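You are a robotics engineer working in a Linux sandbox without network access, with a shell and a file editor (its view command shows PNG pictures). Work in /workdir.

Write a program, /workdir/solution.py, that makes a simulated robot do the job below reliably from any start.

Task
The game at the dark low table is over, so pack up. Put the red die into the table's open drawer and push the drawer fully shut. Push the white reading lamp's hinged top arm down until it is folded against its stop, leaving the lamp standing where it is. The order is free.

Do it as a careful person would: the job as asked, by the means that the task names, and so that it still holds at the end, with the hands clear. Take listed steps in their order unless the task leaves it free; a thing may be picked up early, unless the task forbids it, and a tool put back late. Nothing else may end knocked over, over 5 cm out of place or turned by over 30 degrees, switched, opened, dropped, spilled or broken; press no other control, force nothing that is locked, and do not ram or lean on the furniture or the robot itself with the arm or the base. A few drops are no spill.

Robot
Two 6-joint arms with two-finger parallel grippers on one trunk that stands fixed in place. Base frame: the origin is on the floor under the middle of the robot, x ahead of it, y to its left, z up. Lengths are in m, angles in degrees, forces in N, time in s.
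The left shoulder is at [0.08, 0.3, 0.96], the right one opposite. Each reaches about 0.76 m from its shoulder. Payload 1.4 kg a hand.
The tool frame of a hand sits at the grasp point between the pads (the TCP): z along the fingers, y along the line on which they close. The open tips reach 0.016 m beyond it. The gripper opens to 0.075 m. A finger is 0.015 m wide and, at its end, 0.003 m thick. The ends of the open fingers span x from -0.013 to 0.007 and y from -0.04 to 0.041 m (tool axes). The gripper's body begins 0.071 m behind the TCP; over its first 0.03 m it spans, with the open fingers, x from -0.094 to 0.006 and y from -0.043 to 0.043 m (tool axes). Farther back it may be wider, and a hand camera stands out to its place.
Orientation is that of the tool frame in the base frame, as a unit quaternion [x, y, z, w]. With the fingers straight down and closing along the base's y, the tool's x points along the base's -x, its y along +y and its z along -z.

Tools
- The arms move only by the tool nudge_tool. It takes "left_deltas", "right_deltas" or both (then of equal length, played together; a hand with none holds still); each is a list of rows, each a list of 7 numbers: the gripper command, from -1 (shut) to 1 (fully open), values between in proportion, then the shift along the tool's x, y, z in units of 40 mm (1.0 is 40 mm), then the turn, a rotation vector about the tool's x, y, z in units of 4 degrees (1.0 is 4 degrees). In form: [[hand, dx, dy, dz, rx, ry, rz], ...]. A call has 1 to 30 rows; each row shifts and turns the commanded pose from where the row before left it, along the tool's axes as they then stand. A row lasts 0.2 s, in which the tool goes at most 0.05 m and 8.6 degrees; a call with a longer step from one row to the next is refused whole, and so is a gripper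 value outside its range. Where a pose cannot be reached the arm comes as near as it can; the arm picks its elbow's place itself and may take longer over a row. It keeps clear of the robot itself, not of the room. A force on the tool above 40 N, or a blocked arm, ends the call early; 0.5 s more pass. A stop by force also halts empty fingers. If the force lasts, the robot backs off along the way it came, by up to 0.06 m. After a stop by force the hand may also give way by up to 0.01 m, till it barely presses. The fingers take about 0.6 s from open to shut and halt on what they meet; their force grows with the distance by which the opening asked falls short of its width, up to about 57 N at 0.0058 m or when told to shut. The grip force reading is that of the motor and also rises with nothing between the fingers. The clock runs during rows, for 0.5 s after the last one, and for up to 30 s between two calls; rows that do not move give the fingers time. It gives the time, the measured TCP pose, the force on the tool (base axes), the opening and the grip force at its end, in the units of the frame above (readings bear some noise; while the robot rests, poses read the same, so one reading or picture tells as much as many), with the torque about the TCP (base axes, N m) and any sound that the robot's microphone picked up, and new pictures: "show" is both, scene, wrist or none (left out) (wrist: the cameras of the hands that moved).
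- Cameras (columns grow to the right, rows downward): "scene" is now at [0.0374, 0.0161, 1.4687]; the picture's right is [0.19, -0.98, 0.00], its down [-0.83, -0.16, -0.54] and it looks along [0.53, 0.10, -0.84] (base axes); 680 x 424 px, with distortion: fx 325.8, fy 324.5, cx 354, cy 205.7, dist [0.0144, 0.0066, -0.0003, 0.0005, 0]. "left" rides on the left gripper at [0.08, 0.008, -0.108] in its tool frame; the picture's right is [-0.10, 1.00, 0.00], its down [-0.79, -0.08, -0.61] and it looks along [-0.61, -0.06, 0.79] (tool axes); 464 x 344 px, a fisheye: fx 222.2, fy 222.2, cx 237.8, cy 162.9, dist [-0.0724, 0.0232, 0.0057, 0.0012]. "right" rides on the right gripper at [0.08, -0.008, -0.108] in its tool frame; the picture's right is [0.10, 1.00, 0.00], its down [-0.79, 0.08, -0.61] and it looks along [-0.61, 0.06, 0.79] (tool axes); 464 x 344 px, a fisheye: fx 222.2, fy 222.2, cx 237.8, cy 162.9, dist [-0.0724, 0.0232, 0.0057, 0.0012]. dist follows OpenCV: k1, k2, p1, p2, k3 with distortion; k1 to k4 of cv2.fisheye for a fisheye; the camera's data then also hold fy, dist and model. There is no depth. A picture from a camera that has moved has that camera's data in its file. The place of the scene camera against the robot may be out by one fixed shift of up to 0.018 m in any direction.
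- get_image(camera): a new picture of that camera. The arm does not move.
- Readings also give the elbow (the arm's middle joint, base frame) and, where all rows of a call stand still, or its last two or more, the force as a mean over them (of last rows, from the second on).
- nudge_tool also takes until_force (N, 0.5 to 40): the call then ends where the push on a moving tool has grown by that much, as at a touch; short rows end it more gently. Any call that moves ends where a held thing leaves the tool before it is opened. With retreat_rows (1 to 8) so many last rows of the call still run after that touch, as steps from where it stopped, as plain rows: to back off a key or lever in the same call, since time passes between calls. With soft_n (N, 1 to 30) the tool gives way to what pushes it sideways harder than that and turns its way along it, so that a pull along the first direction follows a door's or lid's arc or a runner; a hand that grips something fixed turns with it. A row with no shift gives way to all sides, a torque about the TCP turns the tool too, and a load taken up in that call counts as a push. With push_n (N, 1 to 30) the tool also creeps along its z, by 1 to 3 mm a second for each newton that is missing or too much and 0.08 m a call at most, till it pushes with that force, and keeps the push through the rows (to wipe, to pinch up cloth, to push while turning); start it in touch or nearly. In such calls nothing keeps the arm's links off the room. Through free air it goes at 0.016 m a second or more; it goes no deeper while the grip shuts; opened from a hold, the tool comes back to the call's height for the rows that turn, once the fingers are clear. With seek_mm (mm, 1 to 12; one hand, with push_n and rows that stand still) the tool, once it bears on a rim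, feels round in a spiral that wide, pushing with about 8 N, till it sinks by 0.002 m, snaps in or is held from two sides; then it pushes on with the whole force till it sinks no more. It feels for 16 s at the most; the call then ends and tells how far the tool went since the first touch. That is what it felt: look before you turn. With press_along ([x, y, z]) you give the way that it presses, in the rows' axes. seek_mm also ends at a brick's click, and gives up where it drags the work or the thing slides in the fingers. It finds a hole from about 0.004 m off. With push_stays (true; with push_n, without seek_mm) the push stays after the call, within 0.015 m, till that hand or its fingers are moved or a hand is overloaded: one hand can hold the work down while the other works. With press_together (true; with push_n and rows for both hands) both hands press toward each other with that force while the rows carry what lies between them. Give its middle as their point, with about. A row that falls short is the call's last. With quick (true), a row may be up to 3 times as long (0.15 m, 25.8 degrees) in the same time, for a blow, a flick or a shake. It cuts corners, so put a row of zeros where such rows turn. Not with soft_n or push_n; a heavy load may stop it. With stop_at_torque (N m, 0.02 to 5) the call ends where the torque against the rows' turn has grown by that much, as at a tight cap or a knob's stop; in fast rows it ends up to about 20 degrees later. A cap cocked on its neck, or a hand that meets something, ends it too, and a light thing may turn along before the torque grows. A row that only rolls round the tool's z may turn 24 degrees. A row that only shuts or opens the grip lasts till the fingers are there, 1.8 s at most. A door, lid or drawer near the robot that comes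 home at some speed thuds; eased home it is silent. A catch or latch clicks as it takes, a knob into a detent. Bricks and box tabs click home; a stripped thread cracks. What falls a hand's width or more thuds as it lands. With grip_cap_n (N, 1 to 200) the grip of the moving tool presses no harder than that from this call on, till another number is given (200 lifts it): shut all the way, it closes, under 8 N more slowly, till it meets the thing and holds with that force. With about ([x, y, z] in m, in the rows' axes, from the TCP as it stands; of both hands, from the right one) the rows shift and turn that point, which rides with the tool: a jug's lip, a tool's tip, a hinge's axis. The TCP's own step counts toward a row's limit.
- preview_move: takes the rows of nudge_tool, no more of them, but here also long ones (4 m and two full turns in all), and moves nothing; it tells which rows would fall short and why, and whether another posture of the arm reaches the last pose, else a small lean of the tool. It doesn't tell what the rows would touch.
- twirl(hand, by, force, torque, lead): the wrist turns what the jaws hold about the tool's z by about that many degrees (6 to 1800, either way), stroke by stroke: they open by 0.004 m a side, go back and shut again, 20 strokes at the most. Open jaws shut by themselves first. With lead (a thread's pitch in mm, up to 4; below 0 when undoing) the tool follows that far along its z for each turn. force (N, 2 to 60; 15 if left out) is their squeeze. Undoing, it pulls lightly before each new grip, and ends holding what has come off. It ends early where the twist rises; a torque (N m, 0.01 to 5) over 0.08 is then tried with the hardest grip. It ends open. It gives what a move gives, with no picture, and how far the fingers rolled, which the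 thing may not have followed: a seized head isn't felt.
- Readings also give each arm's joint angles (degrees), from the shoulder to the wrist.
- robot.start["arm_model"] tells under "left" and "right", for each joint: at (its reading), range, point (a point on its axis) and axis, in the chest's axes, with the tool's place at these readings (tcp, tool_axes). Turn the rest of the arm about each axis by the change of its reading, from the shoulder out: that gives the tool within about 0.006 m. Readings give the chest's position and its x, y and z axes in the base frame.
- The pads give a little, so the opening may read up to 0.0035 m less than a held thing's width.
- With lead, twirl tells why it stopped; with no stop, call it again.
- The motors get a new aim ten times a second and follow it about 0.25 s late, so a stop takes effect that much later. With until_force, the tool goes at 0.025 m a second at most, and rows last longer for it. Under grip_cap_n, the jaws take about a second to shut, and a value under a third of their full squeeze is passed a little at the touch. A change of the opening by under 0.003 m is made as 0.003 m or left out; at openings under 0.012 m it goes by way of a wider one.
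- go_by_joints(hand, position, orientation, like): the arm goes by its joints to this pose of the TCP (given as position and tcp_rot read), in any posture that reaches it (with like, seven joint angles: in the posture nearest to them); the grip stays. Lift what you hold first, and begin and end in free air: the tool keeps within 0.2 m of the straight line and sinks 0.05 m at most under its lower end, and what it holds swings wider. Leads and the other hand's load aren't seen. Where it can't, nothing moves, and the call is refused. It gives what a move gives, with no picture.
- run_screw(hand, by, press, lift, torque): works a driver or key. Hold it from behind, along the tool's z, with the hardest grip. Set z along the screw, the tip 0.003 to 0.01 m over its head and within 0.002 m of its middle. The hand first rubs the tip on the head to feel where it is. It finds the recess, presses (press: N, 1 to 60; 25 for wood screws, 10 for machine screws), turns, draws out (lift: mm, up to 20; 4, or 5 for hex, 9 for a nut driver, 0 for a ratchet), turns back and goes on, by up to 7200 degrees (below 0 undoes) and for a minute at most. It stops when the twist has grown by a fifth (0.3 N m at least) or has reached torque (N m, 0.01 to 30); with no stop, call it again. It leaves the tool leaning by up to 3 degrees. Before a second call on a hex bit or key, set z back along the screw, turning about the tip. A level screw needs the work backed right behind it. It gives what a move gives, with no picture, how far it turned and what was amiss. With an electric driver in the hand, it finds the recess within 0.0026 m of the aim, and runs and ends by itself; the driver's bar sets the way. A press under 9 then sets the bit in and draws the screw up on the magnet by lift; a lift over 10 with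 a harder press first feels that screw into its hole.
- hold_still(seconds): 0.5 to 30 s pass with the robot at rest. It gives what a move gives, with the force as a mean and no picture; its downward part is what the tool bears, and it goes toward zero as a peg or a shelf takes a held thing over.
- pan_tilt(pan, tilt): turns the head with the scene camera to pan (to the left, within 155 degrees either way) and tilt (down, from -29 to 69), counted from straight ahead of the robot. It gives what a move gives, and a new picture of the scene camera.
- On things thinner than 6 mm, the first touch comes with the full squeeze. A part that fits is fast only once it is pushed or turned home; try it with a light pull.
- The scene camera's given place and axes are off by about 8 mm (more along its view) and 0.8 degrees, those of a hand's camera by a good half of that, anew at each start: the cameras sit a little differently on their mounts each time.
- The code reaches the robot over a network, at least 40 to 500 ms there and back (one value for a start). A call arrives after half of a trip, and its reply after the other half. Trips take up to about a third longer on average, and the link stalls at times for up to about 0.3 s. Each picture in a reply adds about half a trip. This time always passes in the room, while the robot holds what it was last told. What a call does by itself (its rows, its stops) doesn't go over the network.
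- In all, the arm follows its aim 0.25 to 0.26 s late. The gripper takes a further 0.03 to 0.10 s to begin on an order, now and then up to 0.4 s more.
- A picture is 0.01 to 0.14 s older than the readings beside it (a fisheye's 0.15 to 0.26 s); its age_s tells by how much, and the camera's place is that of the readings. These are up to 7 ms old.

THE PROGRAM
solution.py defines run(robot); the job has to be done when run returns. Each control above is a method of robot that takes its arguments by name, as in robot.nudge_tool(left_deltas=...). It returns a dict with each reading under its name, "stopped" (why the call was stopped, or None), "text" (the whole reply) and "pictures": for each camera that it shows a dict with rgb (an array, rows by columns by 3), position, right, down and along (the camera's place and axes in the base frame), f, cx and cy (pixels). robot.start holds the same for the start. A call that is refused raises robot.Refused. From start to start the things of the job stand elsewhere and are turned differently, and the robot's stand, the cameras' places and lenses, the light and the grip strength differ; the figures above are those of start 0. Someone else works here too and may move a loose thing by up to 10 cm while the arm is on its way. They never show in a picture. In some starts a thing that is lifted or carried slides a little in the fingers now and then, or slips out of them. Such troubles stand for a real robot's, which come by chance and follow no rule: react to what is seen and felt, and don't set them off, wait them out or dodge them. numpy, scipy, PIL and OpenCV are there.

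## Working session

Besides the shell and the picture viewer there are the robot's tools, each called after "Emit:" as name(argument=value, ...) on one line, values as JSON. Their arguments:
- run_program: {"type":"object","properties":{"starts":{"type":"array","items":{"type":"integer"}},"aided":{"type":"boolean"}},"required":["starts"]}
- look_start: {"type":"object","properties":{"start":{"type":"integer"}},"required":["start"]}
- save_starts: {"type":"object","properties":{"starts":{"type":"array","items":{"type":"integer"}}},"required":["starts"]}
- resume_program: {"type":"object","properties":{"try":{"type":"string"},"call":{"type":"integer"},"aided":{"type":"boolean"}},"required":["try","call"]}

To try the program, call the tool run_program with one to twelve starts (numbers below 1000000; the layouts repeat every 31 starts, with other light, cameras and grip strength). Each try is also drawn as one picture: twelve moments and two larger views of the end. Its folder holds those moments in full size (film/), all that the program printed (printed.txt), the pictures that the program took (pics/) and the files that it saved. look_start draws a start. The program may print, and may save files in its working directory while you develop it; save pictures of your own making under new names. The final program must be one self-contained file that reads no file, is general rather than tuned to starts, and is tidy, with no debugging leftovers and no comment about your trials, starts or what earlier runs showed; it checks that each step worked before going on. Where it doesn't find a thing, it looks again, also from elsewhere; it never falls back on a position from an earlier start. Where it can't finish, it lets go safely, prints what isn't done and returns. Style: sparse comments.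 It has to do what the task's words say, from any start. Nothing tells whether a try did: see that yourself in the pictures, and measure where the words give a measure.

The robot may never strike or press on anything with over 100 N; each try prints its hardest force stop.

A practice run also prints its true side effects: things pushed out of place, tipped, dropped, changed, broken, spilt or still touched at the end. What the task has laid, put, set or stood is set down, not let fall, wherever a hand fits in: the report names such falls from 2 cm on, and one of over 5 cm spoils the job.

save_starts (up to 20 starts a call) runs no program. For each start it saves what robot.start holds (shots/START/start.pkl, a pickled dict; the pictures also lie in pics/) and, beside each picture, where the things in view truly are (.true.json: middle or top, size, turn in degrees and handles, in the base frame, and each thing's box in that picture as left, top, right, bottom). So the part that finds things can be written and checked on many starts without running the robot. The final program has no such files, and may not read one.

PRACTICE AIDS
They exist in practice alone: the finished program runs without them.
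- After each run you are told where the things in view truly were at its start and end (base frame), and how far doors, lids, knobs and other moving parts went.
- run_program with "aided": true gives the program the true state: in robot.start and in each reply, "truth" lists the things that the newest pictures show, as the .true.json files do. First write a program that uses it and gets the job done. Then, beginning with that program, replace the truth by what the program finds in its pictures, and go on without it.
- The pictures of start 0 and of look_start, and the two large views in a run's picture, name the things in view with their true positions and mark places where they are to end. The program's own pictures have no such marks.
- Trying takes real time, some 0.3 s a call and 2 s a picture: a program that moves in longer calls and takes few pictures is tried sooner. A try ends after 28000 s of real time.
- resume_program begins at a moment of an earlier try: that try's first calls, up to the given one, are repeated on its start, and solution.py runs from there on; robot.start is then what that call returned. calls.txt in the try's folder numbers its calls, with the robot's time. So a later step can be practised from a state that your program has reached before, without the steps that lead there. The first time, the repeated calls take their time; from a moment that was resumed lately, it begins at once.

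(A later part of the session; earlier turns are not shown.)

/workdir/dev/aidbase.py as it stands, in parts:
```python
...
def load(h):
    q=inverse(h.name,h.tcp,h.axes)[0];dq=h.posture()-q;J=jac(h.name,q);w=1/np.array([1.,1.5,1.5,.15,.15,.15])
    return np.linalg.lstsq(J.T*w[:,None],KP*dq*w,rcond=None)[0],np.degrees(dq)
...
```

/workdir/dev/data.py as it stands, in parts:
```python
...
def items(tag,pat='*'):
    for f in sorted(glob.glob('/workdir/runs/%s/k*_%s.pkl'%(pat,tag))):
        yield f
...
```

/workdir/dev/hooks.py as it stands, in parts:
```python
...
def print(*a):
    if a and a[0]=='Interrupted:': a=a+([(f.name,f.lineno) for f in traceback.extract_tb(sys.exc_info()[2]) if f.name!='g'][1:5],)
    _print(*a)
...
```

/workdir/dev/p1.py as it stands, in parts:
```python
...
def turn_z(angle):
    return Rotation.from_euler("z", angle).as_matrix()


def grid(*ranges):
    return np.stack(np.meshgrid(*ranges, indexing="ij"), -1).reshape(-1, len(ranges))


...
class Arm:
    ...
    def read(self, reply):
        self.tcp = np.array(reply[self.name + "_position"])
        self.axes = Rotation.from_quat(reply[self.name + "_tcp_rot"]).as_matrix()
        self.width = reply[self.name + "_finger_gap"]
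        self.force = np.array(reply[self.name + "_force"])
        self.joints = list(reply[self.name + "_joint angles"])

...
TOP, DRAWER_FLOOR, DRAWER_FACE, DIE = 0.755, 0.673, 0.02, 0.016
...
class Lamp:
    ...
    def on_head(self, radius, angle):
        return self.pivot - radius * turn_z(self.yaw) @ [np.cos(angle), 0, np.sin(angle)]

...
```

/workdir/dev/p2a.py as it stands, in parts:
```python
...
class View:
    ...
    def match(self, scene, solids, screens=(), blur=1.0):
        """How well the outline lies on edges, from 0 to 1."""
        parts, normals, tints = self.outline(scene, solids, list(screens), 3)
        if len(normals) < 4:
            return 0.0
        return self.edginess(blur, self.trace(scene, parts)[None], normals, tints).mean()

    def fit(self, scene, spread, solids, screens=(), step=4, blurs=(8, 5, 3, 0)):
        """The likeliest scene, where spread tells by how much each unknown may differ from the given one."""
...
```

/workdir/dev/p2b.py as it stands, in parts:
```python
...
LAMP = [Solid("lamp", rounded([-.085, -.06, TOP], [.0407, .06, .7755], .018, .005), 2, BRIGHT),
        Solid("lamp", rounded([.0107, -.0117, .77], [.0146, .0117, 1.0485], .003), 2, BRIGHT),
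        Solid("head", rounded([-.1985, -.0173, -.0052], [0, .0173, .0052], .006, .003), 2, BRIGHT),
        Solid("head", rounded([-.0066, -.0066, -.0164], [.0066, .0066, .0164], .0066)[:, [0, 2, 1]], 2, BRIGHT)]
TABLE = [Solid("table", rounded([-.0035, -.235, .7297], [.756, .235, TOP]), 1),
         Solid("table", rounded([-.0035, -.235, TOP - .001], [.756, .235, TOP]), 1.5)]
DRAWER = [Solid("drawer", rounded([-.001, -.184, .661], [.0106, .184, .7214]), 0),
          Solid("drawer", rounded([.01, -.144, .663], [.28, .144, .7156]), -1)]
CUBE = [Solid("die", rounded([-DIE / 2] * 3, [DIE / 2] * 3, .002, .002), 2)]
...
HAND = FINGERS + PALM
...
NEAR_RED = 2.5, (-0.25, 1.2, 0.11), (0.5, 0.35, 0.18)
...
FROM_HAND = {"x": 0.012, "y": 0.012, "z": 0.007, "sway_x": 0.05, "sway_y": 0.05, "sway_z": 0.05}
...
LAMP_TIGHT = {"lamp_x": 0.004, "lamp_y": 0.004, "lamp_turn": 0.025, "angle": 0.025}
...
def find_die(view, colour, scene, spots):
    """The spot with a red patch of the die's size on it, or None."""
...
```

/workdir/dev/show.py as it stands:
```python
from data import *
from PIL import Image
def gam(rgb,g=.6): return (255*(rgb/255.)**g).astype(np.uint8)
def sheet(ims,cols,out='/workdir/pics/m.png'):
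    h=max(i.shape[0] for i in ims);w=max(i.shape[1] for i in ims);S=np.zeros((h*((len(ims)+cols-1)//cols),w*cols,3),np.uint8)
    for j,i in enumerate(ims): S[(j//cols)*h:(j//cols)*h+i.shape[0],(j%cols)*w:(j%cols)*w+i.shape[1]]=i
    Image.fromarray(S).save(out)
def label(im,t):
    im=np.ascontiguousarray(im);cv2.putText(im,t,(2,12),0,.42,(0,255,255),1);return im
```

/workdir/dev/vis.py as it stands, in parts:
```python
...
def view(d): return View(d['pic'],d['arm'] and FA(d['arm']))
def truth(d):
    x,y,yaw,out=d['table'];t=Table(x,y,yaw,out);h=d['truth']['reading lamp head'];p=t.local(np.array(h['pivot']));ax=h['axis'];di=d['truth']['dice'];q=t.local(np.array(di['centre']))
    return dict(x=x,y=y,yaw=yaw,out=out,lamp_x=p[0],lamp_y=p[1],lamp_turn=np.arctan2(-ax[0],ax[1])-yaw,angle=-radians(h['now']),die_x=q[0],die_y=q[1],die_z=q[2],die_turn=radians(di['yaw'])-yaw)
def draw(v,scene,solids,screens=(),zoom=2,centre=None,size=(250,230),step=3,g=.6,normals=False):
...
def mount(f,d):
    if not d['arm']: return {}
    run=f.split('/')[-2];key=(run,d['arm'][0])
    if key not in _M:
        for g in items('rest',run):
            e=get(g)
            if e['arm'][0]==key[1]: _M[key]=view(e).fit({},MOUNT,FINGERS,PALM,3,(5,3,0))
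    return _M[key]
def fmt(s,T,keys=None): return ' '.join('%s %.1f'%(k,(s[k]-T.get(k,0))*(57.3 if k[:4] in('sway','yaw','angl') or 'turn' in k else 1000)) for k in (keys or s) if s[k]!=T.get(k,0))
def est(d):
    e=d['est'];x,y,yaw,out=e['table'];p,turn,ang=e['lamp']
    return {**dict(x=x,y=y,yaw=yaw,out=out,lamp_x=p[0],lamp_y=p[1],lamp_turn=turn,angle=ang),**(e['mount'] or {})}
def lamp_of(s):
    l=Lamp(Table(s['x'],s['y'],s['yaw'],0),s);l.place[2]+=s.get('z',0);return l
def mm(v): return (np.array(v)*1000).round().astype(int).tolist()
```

View /workdir/pics/m.png

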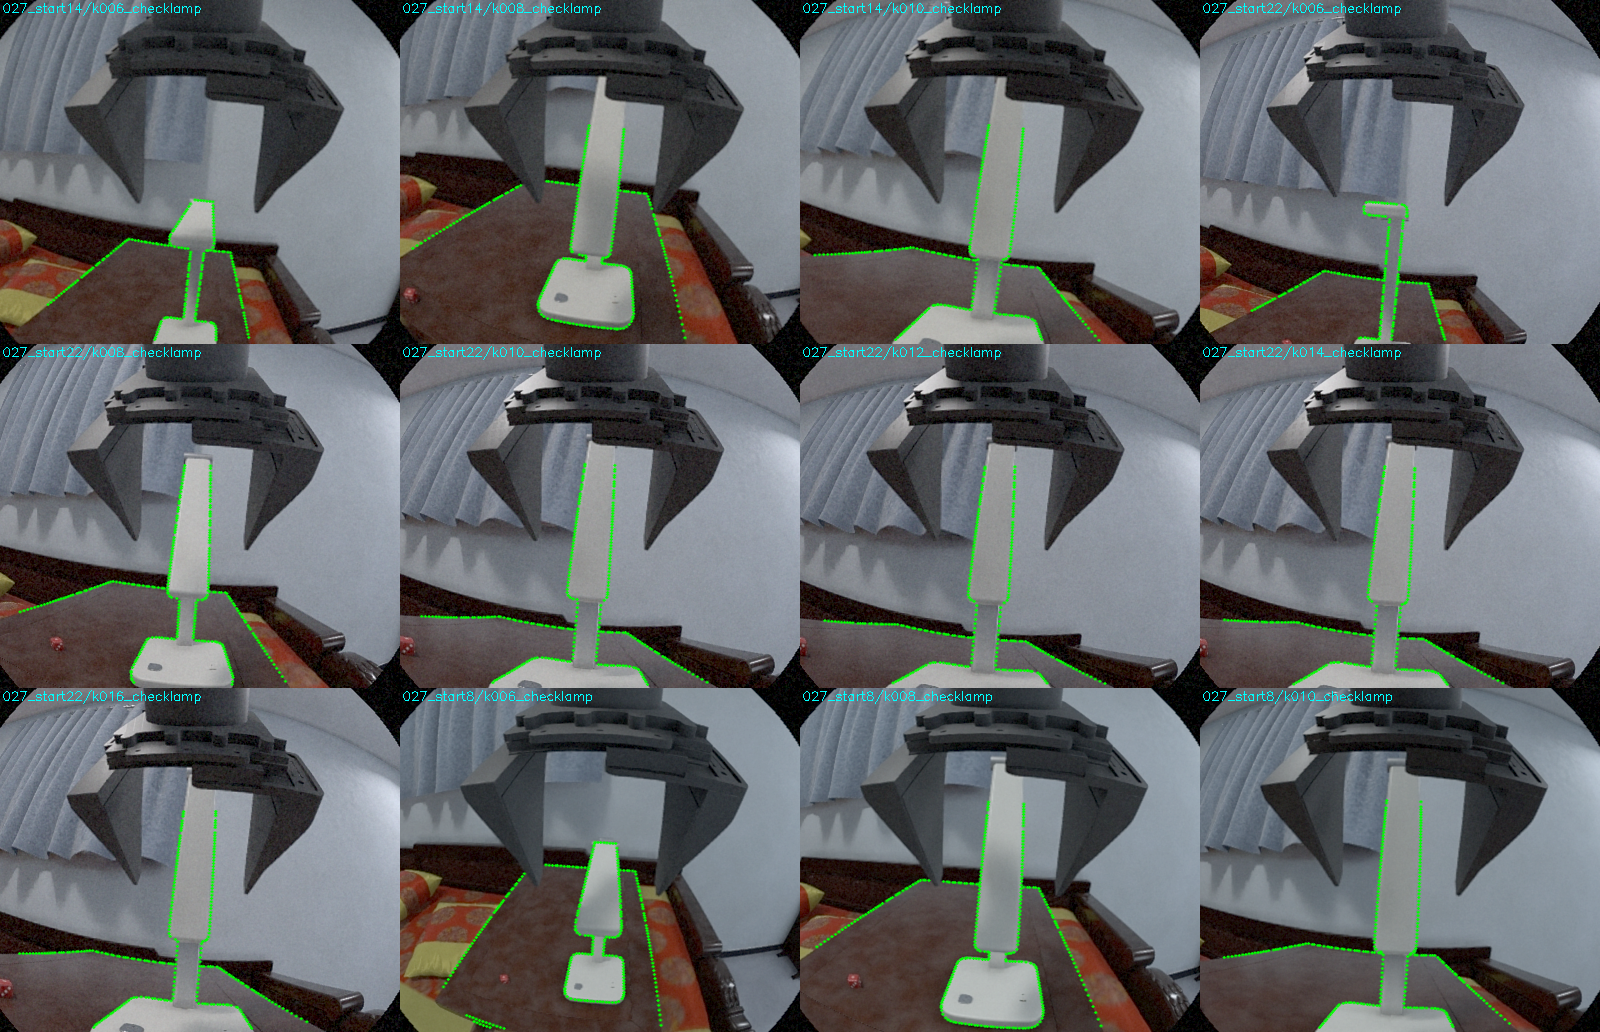

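```bash
cd /workdir/dev; cat > h4.py <<'E'
from vis import *
rng=np.random.default_rng(1)
for f in items('checklamp'):
    d=get(f);v=view(d);T=truth(d);s=est(d);out=[]
    g=lambda s:lamp_of(s).on_head(.176,s['angle'])
    for dist in (.015,.025,.04,.07,.1):
        a=rng.uniform(0,6.28);p={**s,'lamp_x':s['lamp_x']+dist*np.cos(a),'lamp_y':s['lamp_y']+dist*np.sin(a)}
        try:r=v.fit(p,{**FROM_HAND,**LAMP_TIGHT},LAMP+TABLE+DRAWER,HAND);out.append('%.2f sh%2.0f e%3.0f'%(v.match(r,LAMP,HAND),1000*np.linalg.norm(g(r)-g(p)),1000*np.linalg.norm(g(r)-g(T))))
        except Trouble: out.append('T')
    print(d['name'][4:16],' | '.join(out))
E
python3 h4.py
```

```text
start14/k006 0.75 sh18 e  5 | 0.76 sh25 e  5 | 0.75 sh42 e  5 | 0.75 sh67 e  6 | 0.63 sh92 e 27
start14/k008 0.75 sh19 e  5 | 0.75 sh25 e  6 | 0.74 sh44 e  5 | 0.74 sh75 e  4 | 0.74 sh96 e  5
start14/k010 0.56 sh20 e  5 | 0.56 sh34 e  4 | 0.56 sh44 e  6 | 0.17 sh16 e 65 | 0.21 sh14 e103
start22/k006 0.52 sh16 e  5 | 0.51 sh24 e  5 | 0.52 sh37 e  5 | 0.29 sh57 e 18 | 0.07 sh 2 e 95
start22/k008 0.74 sh17 e 11 | 0.74 sh26 e 11 | 0.74 sh45 e 12 | 0.74 sh67 e 11 | 0.74 sh96 e 12
start22/k010 0.55 sh16 e  8 | 0.55 sh26 e  7 | 0.54 sh44 e  8 | 0.48 sh68 e 12 | 0.27 sh43 e 66
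start22/k012 0.53 sh20 e  7 | 0.51 sh22 e 10 | 0.51 sh48 e 10 | 0.53 sh68 e  8 | 0.13 sh27 e 77
start22/k014 0.52 sh12 e  7 | 0.52 sh20 e  8 | 0.52 sh43 e  5 | 0.52 sh72 e  5 | 0.27 sh29 e104
start22/k016 0.54 sh19 e  7 | 0.54 sh23 e  7 | 0.54 sh43 e  6 | 0.54 sh71 e  6 | 0.15 sh41 e 69
start8/k006_ 0.81 sh17 e  5 | 0.81 sh27 e  6 | 0.80 sh39 e  5 | 0.80 sh72 e  5 | 0.15 sh23 e113
start8/k008_ 0.75 sh15 e  8 | 0.76 sh26 e  9 | 0.76 sh43 e  9 | 0.76 sh71 e  9 | 0.10 sh28 e 87
start8/k010_ 0.56 sh14 e  9 | 0.56 sh23 e  9 | 0.54 sh39 e 11 | 0.44 sh66 e 24 | 0.54 sh103 e  6
```

```bash
cd /workdir/dev; cat > h5.py <<'E'
from vis import *
ims=[]
for f in items('sighttable'):
    d=get(f);v=view(d);T=truth(d);s=est(d)
    r=v.fit(s,{**FROM_HAND,"out":.004},TABLE+DRAWER+LAMP,HAND)
    print(d['name'],fmt(s,T));print('   ',fmt(r,T),'%.2f'%v.match(r,TABLE+DRAWER,LAMP+HAND))
    ims.append(label(draw(v,r,LAMP+TABLE+DRAWER,HAND,zoom=1.7,centre=np.array([232,172]),size=(440,344),step=5),d['name']))
sheet(ims,2)
E
python3 h5.py
```

```text
027_start14/k014_sighttable x -4.4 y -0.7 yaw -0.5 out -0.1 lamp_x 1.2 lamp_y 2.3 lamp_turn -0.5 angle -0.5 mount_x -2.2 mount_y -1.8 mount_z -0.2
    x -10.2 y 4.2 yaw -0.5 out 5.2 lamp_x 1.2 lamp_y 2.3 lamp_turn -0.5 angle -0.5 mount_x -2.2 mount_y -1.8 mount_z -0.2 z 1.6 sway_x 1.3 sway_y 1.1 sway_z -1.6 0.52
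027_start8/k014_sighttable x 0.3 y 1.0 yaw 0.4 out 1.1 lamp_x -1.2 lamp_y -0.6 lamp_turn 0.7 angle 0.4 mount_x -2.7 mount_y 2.1 mount_z -5.0
    x 2.5 y -3.6 yaw 0.4 out 1.3 lamp_x -1.2 lamp_y -0.6 lamp_turn 0.7 angle 0.4 mount_x -2.7 mount_y 2.1 mount_z -5.0 z -2.2 sway_x -0.1 sway_y 2.1 sway_z 0.7 0.62
```

View /workdir/pics/m.png

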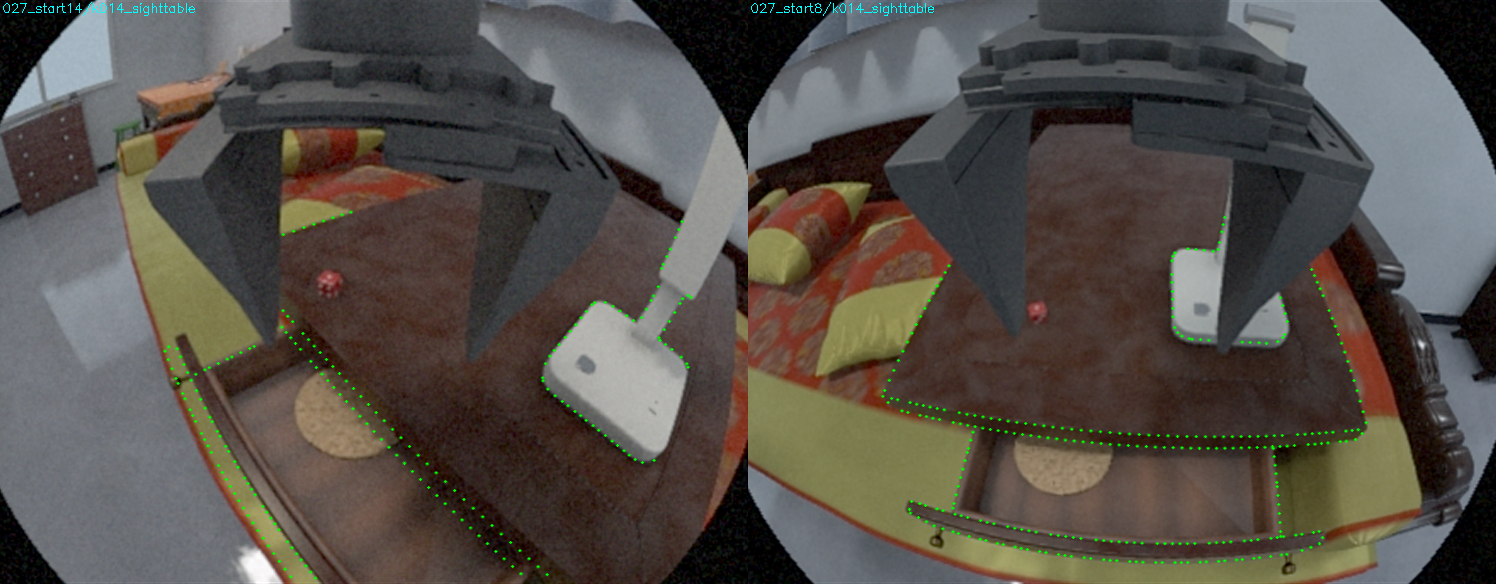

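```bash
cd /workdir/dev; cat > h6.py <<'E'
from vis import *
import copy,sys
F=pickle.load(open('first.pkl','rb'))
def tinted(ss,ts):
    out=[]
    for s,t in zip(ss,ts): s=copy.copy(s);s.tint=np.array(t,float);out.append(s)
    return out
Z=(0,0,0);D=(-.64,-.7,-.3);D2=(-.58,-.58,-.58)
V={'none':TABLE+DRAWER,'dr':tinted(TABLE+DRAWER,[Z,Z,D,D]),'all':tinted(TABLE+DRAWER,[D,Z,D,D]),'all2':tinted(TABLE+DRAWER,[D2,Z,D2,D2])}
rng=np.random.default_rng(0);R={k:[] for k in V}
for f in list(items('wdrawer'))+list(items('sighttable')):
    d=get(f);v=view(d);T=truth(d)
    m=d['est']['mount'] if 'est' in d else mount(f,d)
    line=d['name'][:11]
    ss=[{**T,**m,'x':T['x']+rng.normal(0,.006),'y':T['y']+rng.normal(0,.006),'yaw':T['yaw']+rng.normal(0,.008),'out':T['out']+rng.normal(0,.003),'lamp_x':T['lamp_x']+rng.normal(0,.002),'lamp_y':T['lamp_y']+rng.normal(0,.002)}]
    if 'est' in d: ss=[est(d)]
    for k,S in V.items():
      for s in ss:
        r=v.fit(s,{**FROM_HAND,"out":.004},S+LAMP,HAND)
        e=np.array([r['x']-T['x'],r['y']-T['y'],0])@turn_z(T['yaw']);e[2]=r['out']-T['out'];R[k].append(e)
        line+=' | %3d %3d %3d %.2f'%(*mm(e),v.match(r,S,LAMP+HAND))
    print(line)
for k in V: print(k,mm(np.mean(R[k],0)),(np.std(R[k],0)*1000).round(1),mm(abs(np.array(R[k])).max(0)))
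E
python3 h6.py
```

```text
016_start0/ |   6   1   1 0.66 |   6  -1   1 0.59 |   6  -1   1 0.56 |   6  -1   1 0.55
016_start8/ |   4  -2  -4 0.66 |   4  -3  -4 0.61 |   4  -3  -4 0.58 |   5  -3  -4 0.57
016_start8/ |   4  -2  -2 0.67 |   5  -3  -2 0.62 |   5  -3  -2 0.58 |   5  -3  -2 0.58
017_start0/ |   6   1   1 0.66 |   7  -2   1 0.59 |   7  -2   1 0.56 |   7  -2   1 0.56
017_start7/ |   2   0  -3 0.66 |   2  -2  -3 0.59 |   2  -2  -3 0.56 |   2  -2  -3 0.55
017_start7/ |   2  -1   2 0.64 |   2  -3   2 0.58 |   2  -3   2 0.55 |   2  -3   2 0.55
018_start10 |   2   3   3 0.62 |   1  -1   2 0.59 |   1  -1   2 0.55 |   1  -1   2 0.55
018_start15 |   2  -7  -1 0.61 |   2  -7  -1 0.60 |   2  -7  -1 0.56 |   2  -7  -3 0.56
018_start21 |   6  -4  -4 0.66 |   7  -8  -4 0.62 |   7  -8  -4 0.57 |   7  -8  -4 0.57
018_start26 |   1   3   1 0.66 |   2   3   1 0.60 |   2   3   1 0.57 |   2   3   1 0.57
018_start27 |   1   2  -1 0.64 |   2  -2  -1 0.59 |   2  -2  -1 0.55 |   2  -2  -1 0.55
018_start27 |   1   1  -7 0.61 |   2  -2  -7 0.58 |   2  -2  -7 0.55 |   2  -2  -8 0.55
018_start6/ |   1   0  -4 0.63 |   1  -2  -4 0.61 |   1  -2  -4 0.57 |   1  -2  -4 0.57
019_start1/ |  -1  -4  -3 0.69 |  -1  -3   1 0.63 |   0  -3   1 0.57 |   0  -3   1 0.57
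019_start14 |   4  -7   4 0.61 |   4  -7   4 0.60 |   4  -7   4 0.57 |   4  -7   4 0.57
019_start17 |   2  -3  -2 0.65 |   2  -6  -2 0.62 |   2  -6  -2 0.57 |   2  -6  -2 0.57
019_start18 |   7   0   2 0.62 |   6  -4   1 0.58 |   7  -4   1 0.55 |   7  -4   1 0.55
019_start19 |   2   3   1 0.65 |   3   0   1 0.60 |   3   0   1 0.57 |   3  -1   1 0.57
019_start2/ |   4   0   0 0.65 |   4  -2   0 0.59 |   4  -2   0 0.55 |   4  -2   0 0.55
019_start22 |   4  -7   1 0.61 |   4  -7   1 0.61 |   4  -7   1 0.56 |   4  -7   1 0.56
019_start28 |  -3   4  -4 0.67 |  -2   5  -4 0.60 |  -2   5  -4 0.55 |  -2   5  -4 0.54
019_start38 |   2   0  -3 0.65 |   2  -2  -3 0.58 |   2  -2  -3 0.54 |   2  -2  -3 0.54
019_start4/ |   2  -4   2 0.62 |   2  -4   1 0.62 |   2  -5   2 0.57 |   2  -4   2 0.57
019_start57 |   2   2   2 0.65 |   3  -1   2 0.62 |   3  -1   2 0.58 |   3  -1   2 0.58
019_start70 |   5  -4   0 0.65 |   5  -5   0 0.63 |   5  -5   0 0.59 |   5  -5   0 0.59
019_start70 |   4   0  -2 0.67 |   3   3  -2 0.63 |   4   3  -2 0.60 |   4   3  -2 0.60
024_start1/ |   1  -6  -3 0.69 |   1  -7  -8 0.60 |   1  -7  -8 0.54 |   1  -7  -8 0.54
024_start14 |   2   1   1 0.65 |   4  -5   2 0.60 |   2   3  -3 0.54 |   2   3   1 0.55
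024_start2/ |   4   1   0 0.65 |   4  -1   0 0.59 |   4  -1   0 0.55 |   4  -1   0 0.55
024_start22 |   3  -1   1 0.66 |   4  -1   1 0.58 |   4  -1   1 0.55 |   4  -1   1 0.55
024_start38 |   2   0  -1 0.64 |   2  -2  -1 0.58 |   2  -2  -1 0.53 |   2  -2  -1 0.53
027_start14 | -10  -4   5 0.52 |   2  -5   0 0.59 |   2  -5  -1 0.56 |  -8  -5  -9 0.53
027_start8/ |   3  -4   1 0.62 | -12   0  -7 0.54 | -12   0  -8 0.53 | -14   0  -7 0.53
none [2, -1, 0] [3.  3.1 2.6] [10, 7, 7]
dr [3, -3, -1] [3.3 2.8 2.9] [12, 8, 8]
all [3, -2, -1] [3.3 3.  2.9] [12, 8, 8]
all2 [2, -2, -1] [4.  3.  3.2] [14, 8, 9]
```

```bash
cd /workdir/dev; cat > h7.py <<'E'
from vis import *
import copy,sys
def tinted(ss,ts):
    out=[]
    for s,t in zip(ss,ts): s=copy.copy(s);s.tint=np.array(t,float);out.append(s)
    return out
Z=(0,0,0);D=(-.64,-.7,-.3);D2=(-.58,-.58,-.58)
V={'none':TABLE+DRAWER,'dr':tinted(TABLE+DRAWER,[Z,Z,D,D])}
import vis
def ch(o):
    print('   ',' '.join('%.0f(%.0f,%.0f)'%(c,1000*((np.array([r['x']-T['x'],r['y']-T['y'],0])@turn_z(T['yaw']))[0]),1000*(r['out']-T['out'])) for c,r in o));return min(o,key=lambda x:x[0])[1:]
vis.cheapest=ch
for f in list(items('sighttable')):
    d=get(f);v=view(d);T=truth(d);s=est(d)
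    for k,S in V.items():
        print(d['name'],k)
        v.fit(s,{**FROM_HAND,"out":.004},S+LAMP,HAND,blurs=(8,8,8,5,5,5,3,3,3,2,2,0))
        v.fit(s,{**FROM_HAND,"out":.004,'yaw':.01,'lamp_x':.003,'lamp_y':.003},S+LAMP,HAND,blurs=(8,8,8,5,5,5,3,3,3,2,2,0))
E
python3 h7.py
```

```text
027_start14/k014_sighttable none
    -140(-10,5) -141(-10,5) -137(-10,4) -136(-10,4) -135(-10,-7) -141(-10,5) -135(-10,-7) -137(-10,4) -135(-10,-7) -139(-10,5) -135(-10,-7) -130(-1,-1)
    -158(-11,6) -159(-11,6) -159(-11,6) -159(-11,6) -155(-10,-6) -159(-11,6) -155(-10,-6) -156(-10,-6) -158(-11,6) -154(-10,-6) -156(-10,-6) -148(1,-1)
027_start14/k014_sighttable dr
    -152(2,-0) -152(2,-0) -152(2,-0) -152(2,-0) -152(2,-0) -144(-9,-10) -152(2,-0) -153(2,-0) -152(2,-0) -145(-9,-10) -144(-9,-10) -118(-3,-0)
    -160(1,-1) -145(1,-1) -146(1,-1) -161(1,-0) -159(1,-1) -145(1,-1) -159(1,-0) -160(1,-0) -160(1,-0) -151(-9,-10) -160(1,-0) -147(1,-1)
027_start8/k014_sighttable none
    -217(3,1) -204(-9,-8) -217(3,1) -217(3,1) -204(-9,-8) -205(-10,-8) -205(-9,-8) -204(-9,-8) -205(-9,-8) -217(3,1) -205(-9,-8) -146(13,9)
    -213(-9,-9) -213(-9,-9) -214(-9,-9) -213(-9,-9) -213(-9,-9) -214(-9,-9) -214(-9,-9) -214(-9,-9) -213(-9,-9) -214(-9,-9) -214(-9,-9) -144(6,4)
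027_start8/k014_sighttable dr
    -194(-12,-8) -194(-13,-7) -194(-12,-7) -194(-12,-8) -193(-12,-8) -194(-13,-7) -204(3,1) -194(-13,-7) -194(-13,-7) -194(-13,-7) -194(-13,-7) -134(4,11)
    -202(-10,-8) -203(-10,-8) -203(-12,-7) -203(-10,-8) -202(-11,-8) -203(-12,-7) -202(-11,-8) -203(-10,-8) -202(-12,-8) -202(-11,-8) -203(-10,-8) -127(0,6)
```

```bash
cd /workdir/dev; cat > h8.py <<'E'
from vis import *
import copy,sys
F=pickle.load(open('first.pkl','rb'))
def tinted(ss,ts):
    out=[]
    for s,t in zip(ss,ts): s=copy.copy(s);s.tint=np.array(t,float);out.append(s)
    return out
Z=(0,0,0);D=(-.64,-.7,-.3);D2=(-.58,-.58,-.58)
V={'none':TABLE+DRAWER,'dr':tinted(TABLE+DRAWER,[Z,Z,D,D]),'dr1':tinted(TABLE+DRAWER,[Z,Z,D,Z])}
rng=np.random.default_rng(0);R={k:[] for k in V}
for f in list(items('wdrawer'))+list(items('sighttable')):
    d=get(f);v=view(d);T=truth(d)
    m=d['est']['mount'] if 'est' in d else mount(f,d)
    line=d['name'][:11]
    ss=[{**T,**m,'x':T['x']+rng.normal(0,.008),'y':T['y']+rng.normal(0,.008),'yaw':T['yaw']+rng.normal(0,.008),'out':T['out']+rng.normal(0.001,.002),'lamp_x':T['lamp_x']+rng.normal(0,.002),'lamp_y':T['lamp_y']+rng.normal(0,.002)} for _ in range(2)]
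    if 'est' in d: ss=ss+[est(d)]
    for k,S in V.items():
      for s in ss:
        r=v.fit(s,FROM_HAND,S+LAMP,HAND)
        e=np.array([r['x']-T['x'],r['y']-T['y'],0])@turn_z(T['yaw']);e[2]=r['out']-T['out'];R[k].append(e)
        line+=' |%3d %3d'%(*mm(e)[:2],)
      line+='  '
    if 'est' in d or max(abs(R[k][j][:2]).max() for k in V for j in (-1,-2))>.008:print(line)
for k in V: print(k,mm(np.mean(R[k],0)),(np.std(R[k],0)*1000).round(1),mm(abs(np.array(R[k])).max(0)))
outs=np.arange(0.04,.22,.002)
def scan(v,s,S):
    m=np.array([v.match({**s,'out':o},S,TABLE,1) for o in outs]);i=m.argmax();far=abs(outs-outs[i])>.02
    return '%3.0f %.2f/%.2f'%(outs[i]*1000,m[i],m[far].max())
for run,s in F.items():
    print(run,' || '.join(' '.join(scan(view(get(f)),s,V[k][2:]) for k in ('none','dr')) for f in list(items('first',run))+list(items('drawer',run))[-1:]))
E
python3 h8.py
```

```text
018_start21 |  8  -5 |  6  -4   |  8 -10 |  6  -7   |  7  -5 |  6  -4  
019_start22 |  5  -8 |  2   1   |  5  -8 |  3   2   |  5  -8 |  3   1  
027_start14 | -6  -1 |  1  -2 |  2  -4   |  2  -4 |  1  -2 |  2  -4   |  2  -4 |  1  -2 |  2  -5  
027_start8/ |  2  -7 |  3  -6 |  2  -4   |  2  -7 |  3  -6 |  3  -4   |  2  -7 |  3  -6 |  2  -4  
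none [2, -1, 0] [2.3 2.8 2.3] [8, 8, 7]
dr [3, -2, 0] [2.  3.4 2.3] [8, 10, 7]
dr1 [2, -1, 0] [2.  2.9 2.3] [7, 8, 7]
017_start0 122 0.60/0.45 122 0.52/0.33 ||  46 0.44/0.38 208 0.30/0.30
017_start7 118 0.58/0.48 118 0.55/0.38 ||  48 0.45/0.43 210 0.33/0.32
018_start10 112 0.65/0.53 112 0.61/0.43 || 190 0.43/0.41 190 0.34/0.15
018_start15 122 0.61/0.51 122 0.56/0.44 ||  48 0.45/0.45 210 0.37/0.33
018_start21 120 0.66/0.48 120 0.63/0.36 || 210 0.40/0.40 200 0.30/0.22
018_start26 126 0.68/0.51 126 0.59/0.35 ||  48 0.47/0.43  40 0.37/0.35
018_start27 122 0.59/0.46 122 0.55/0.19 ||  46 0.48/0.45  46 0.36/0.18
018_start6 120 0.58/0.47 120 0.55/0.19 ||  46 0.49/0.46  46 0.35/0.19
019_start1 124 0.64/0.46 124 0.54/0.32 ||  40 0.42/0.36 202 0.30/0.26
019_start14 122 0.61/0.49 122 0.54/0.17 ||  46 0.48/0.46  48 0.36/0.18
019_start17 118 0.65/0.48 118 0.61/0.38 ||  40 0.40/0.38 202 0.29/0.22
019_start18 122 0.62/0.45 122 0.52/0.29 ||  48 0.37/0.32 196 0.27/0.20
019_start19 122 0.60/0.46 122 0.50/0.32 ||  42 0.44/0.37  40 0.30/0.29
019_start2 122 0.58/0.46 122 0.51/0.35
019_start22 118 0.58/0.45 118 0.43/0.33 ||  44 0.36/0.34 186 0.26/0.16
019_start28 124 0.65/0.47 124 0.59/0.36 ||  52 0.39/0.36 200 0.28/0.20
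019_start38 118 0.63/0.52 118 0.56/0.38 ||  48 0.45/0.44 212 0.33/0.31
019_start4 126 0.64/0.48 126 0.57/0.33 ||  40 0.45/0.39 202 0.32/0.26
019_start57 124 0.68/0.52 124 0.58/0.34 || 216 0.48/0.44  42 0.39/0.38
019_start70 122 0.69/0.52 122 0.59/0.20 ||  44 0.49/0.39  44 0.43/0.21
024_start1 124 0.63/0.47 124 0.54/0.32 ||  40 0.42/0.36 200 0.29/0.25
024_start14 122 0.61/0.48 122 0.55/0.17 ||  46 0.50/0.46  48 0.37/0.18
024_start2 122 0.59/0.46 122 0.52/0.34 ||  42 0.46/0.40 206 0.32/0.31
024_start22 118 0.58/0.45 118 0.43/0.33 || 184 0.35/0.34 186 0.25/0.17
024_start38 118 0.63/0.52 118 0.56/0.38 ||  48 0.45/0.44 212 0.33/0.32
```

```bash
cd /workdir/dev; cat > h9.py <<'E'
from vis import *
class E(Eyes):
    def hand_view(s,arm): return s.v,s.s
rng=np.random.default_rng(0);out=[]
src=open('p2b.py').read()
for f in list(items('wdie'))+list(items('sightdie')):
    d=get(f);v=view(d);T=truth(d)
    if T['die_z']<TOP: continue
    m=d['est']['mount'] if 'est' in d else mount(f,d)
    scene={**T,**m};die=np.array([T['die_x'],T['die_y'],T['die_z']]);around=np.arange(-.036,.0361,.003)
    spot=find_die(v,NEAR_RED,scene,die+grid(around,around,[-.006,0,.006]))
    if spot is None: out.append('none');continue
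    plain=cv2.GaussianBlur(v.rgb,(0,0),.6);v.rgb=cv2.morphologyEx(plain,cv2.MORPH_OPEN,cv2.getStructuringElement(cv2.MORPH_ELLIPSE,(7,7)))
    spread={"die_x":.008,"die_y":.008,"die_z":.004,"die_turn":.25}
    fits=[v.fit({**scene,"die_x":spot[0],"die_y":spot[1],"die_z":die[2],"die_turn":t},spread,CUBE,HAND,2,(3,2)) for t in radians([0,30,60])]
    ms=[v.match(x,CUBE,HAND) for x in fits];b=fits[np.argmax(ms)]
    h=d['arm'][1][2]-.763
    out.append('%s h%.0f %.0f(%.2f)'%(d['name'][9:11],h*1000,(np.degrees(b['die_turn']-T['die_turn'])+45)%90-45,max(ms)))
print(' | '.join(out))
E
python3 h9.py
```

```text
0/ h79 -1(0.73) | 0/ h35 -1(0.73) | 0/ h78 4(0.67) | 0/ h31 2(0.59) | 8/ h78 2(0.82) | 8/ h81 6(0.69) | 8/ h31 5(0.67) | 0/ h78 0(0.75) | 0/ h32 3(0.72) | 0/ h75 3(0.67) | 0/ h33 9(0.61) | 7/ h79 -5(0.68) | 7/ h76 -2(0.71) | 7/ h31 0(0.71) | 10 h80 4(0.68) | 10 h29 3(0.70) | 15 h78 2(0.68) | 15 h32 3(0.63) | 21 h77 4(0.70) | 21 h27 2(0.71) | 26 h75 1(0.64) | 26 h33 -6(0.68) | 27 h74 -8(0.64) | 27 h75 -8(0.62) | 27 h28 10(0.56) | 6/ h77 -1(0.65) | 6/ h31 -6(0.56) | 1/ h74 4(0.68) | 1/ h33 6(0.64) | 14 h75 -3(0.66) | 14 h28 -2(0.57) | 17 h74 1(0.70) | 17 h27 0(0.49) | 18 h79 -10(0.57) | 18 h29 -10(0.55) | 19 h81 5(0.74) | 19 h29 4(0.74) | 19 h78 0(0.68) | 19 h29 4(0.60) | 2/ h77 3(0.64) | 2/ h32 6(0.54) | 22 h74 -5(0.69) | 22 h33 -4(0.58) | 28 h76 8(0.66) | 28 h27 -0(0.59) | 38 h76 -3(0.71) | 38 h31 1(0.69) | 4/ h76 -2(0.64) | 4/ h27 0(0.55) | 57 h79 -6(0.67) | 57 h33 -5(0.70) | 70 h77 1(0.66) | 70 h34 6(0.69) | 70 h68 3(0.70) | 70 h33 -1(0.70) | 1/ h76 8(0.67) | 1/ h32 3(0.63) | 14 h76 -6(0.66) | 14 h28 -1(0.57) | 2/ h77 2(0.63) | 2/ h33 6(0.55) | 22 h73 -4(0.68) | 22 h29 -4(0.59) | 38 h75 -5(0.71) | 38 h31 -4(0.67) | 14 h73 -7(0.67) | 14 h35 -5(0.60) | 14 h9 -34(0.53) |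 8/ h77 -2(0.68) | 8/ h32 -6(0.61) | 8/ h5 3(0.57)
```

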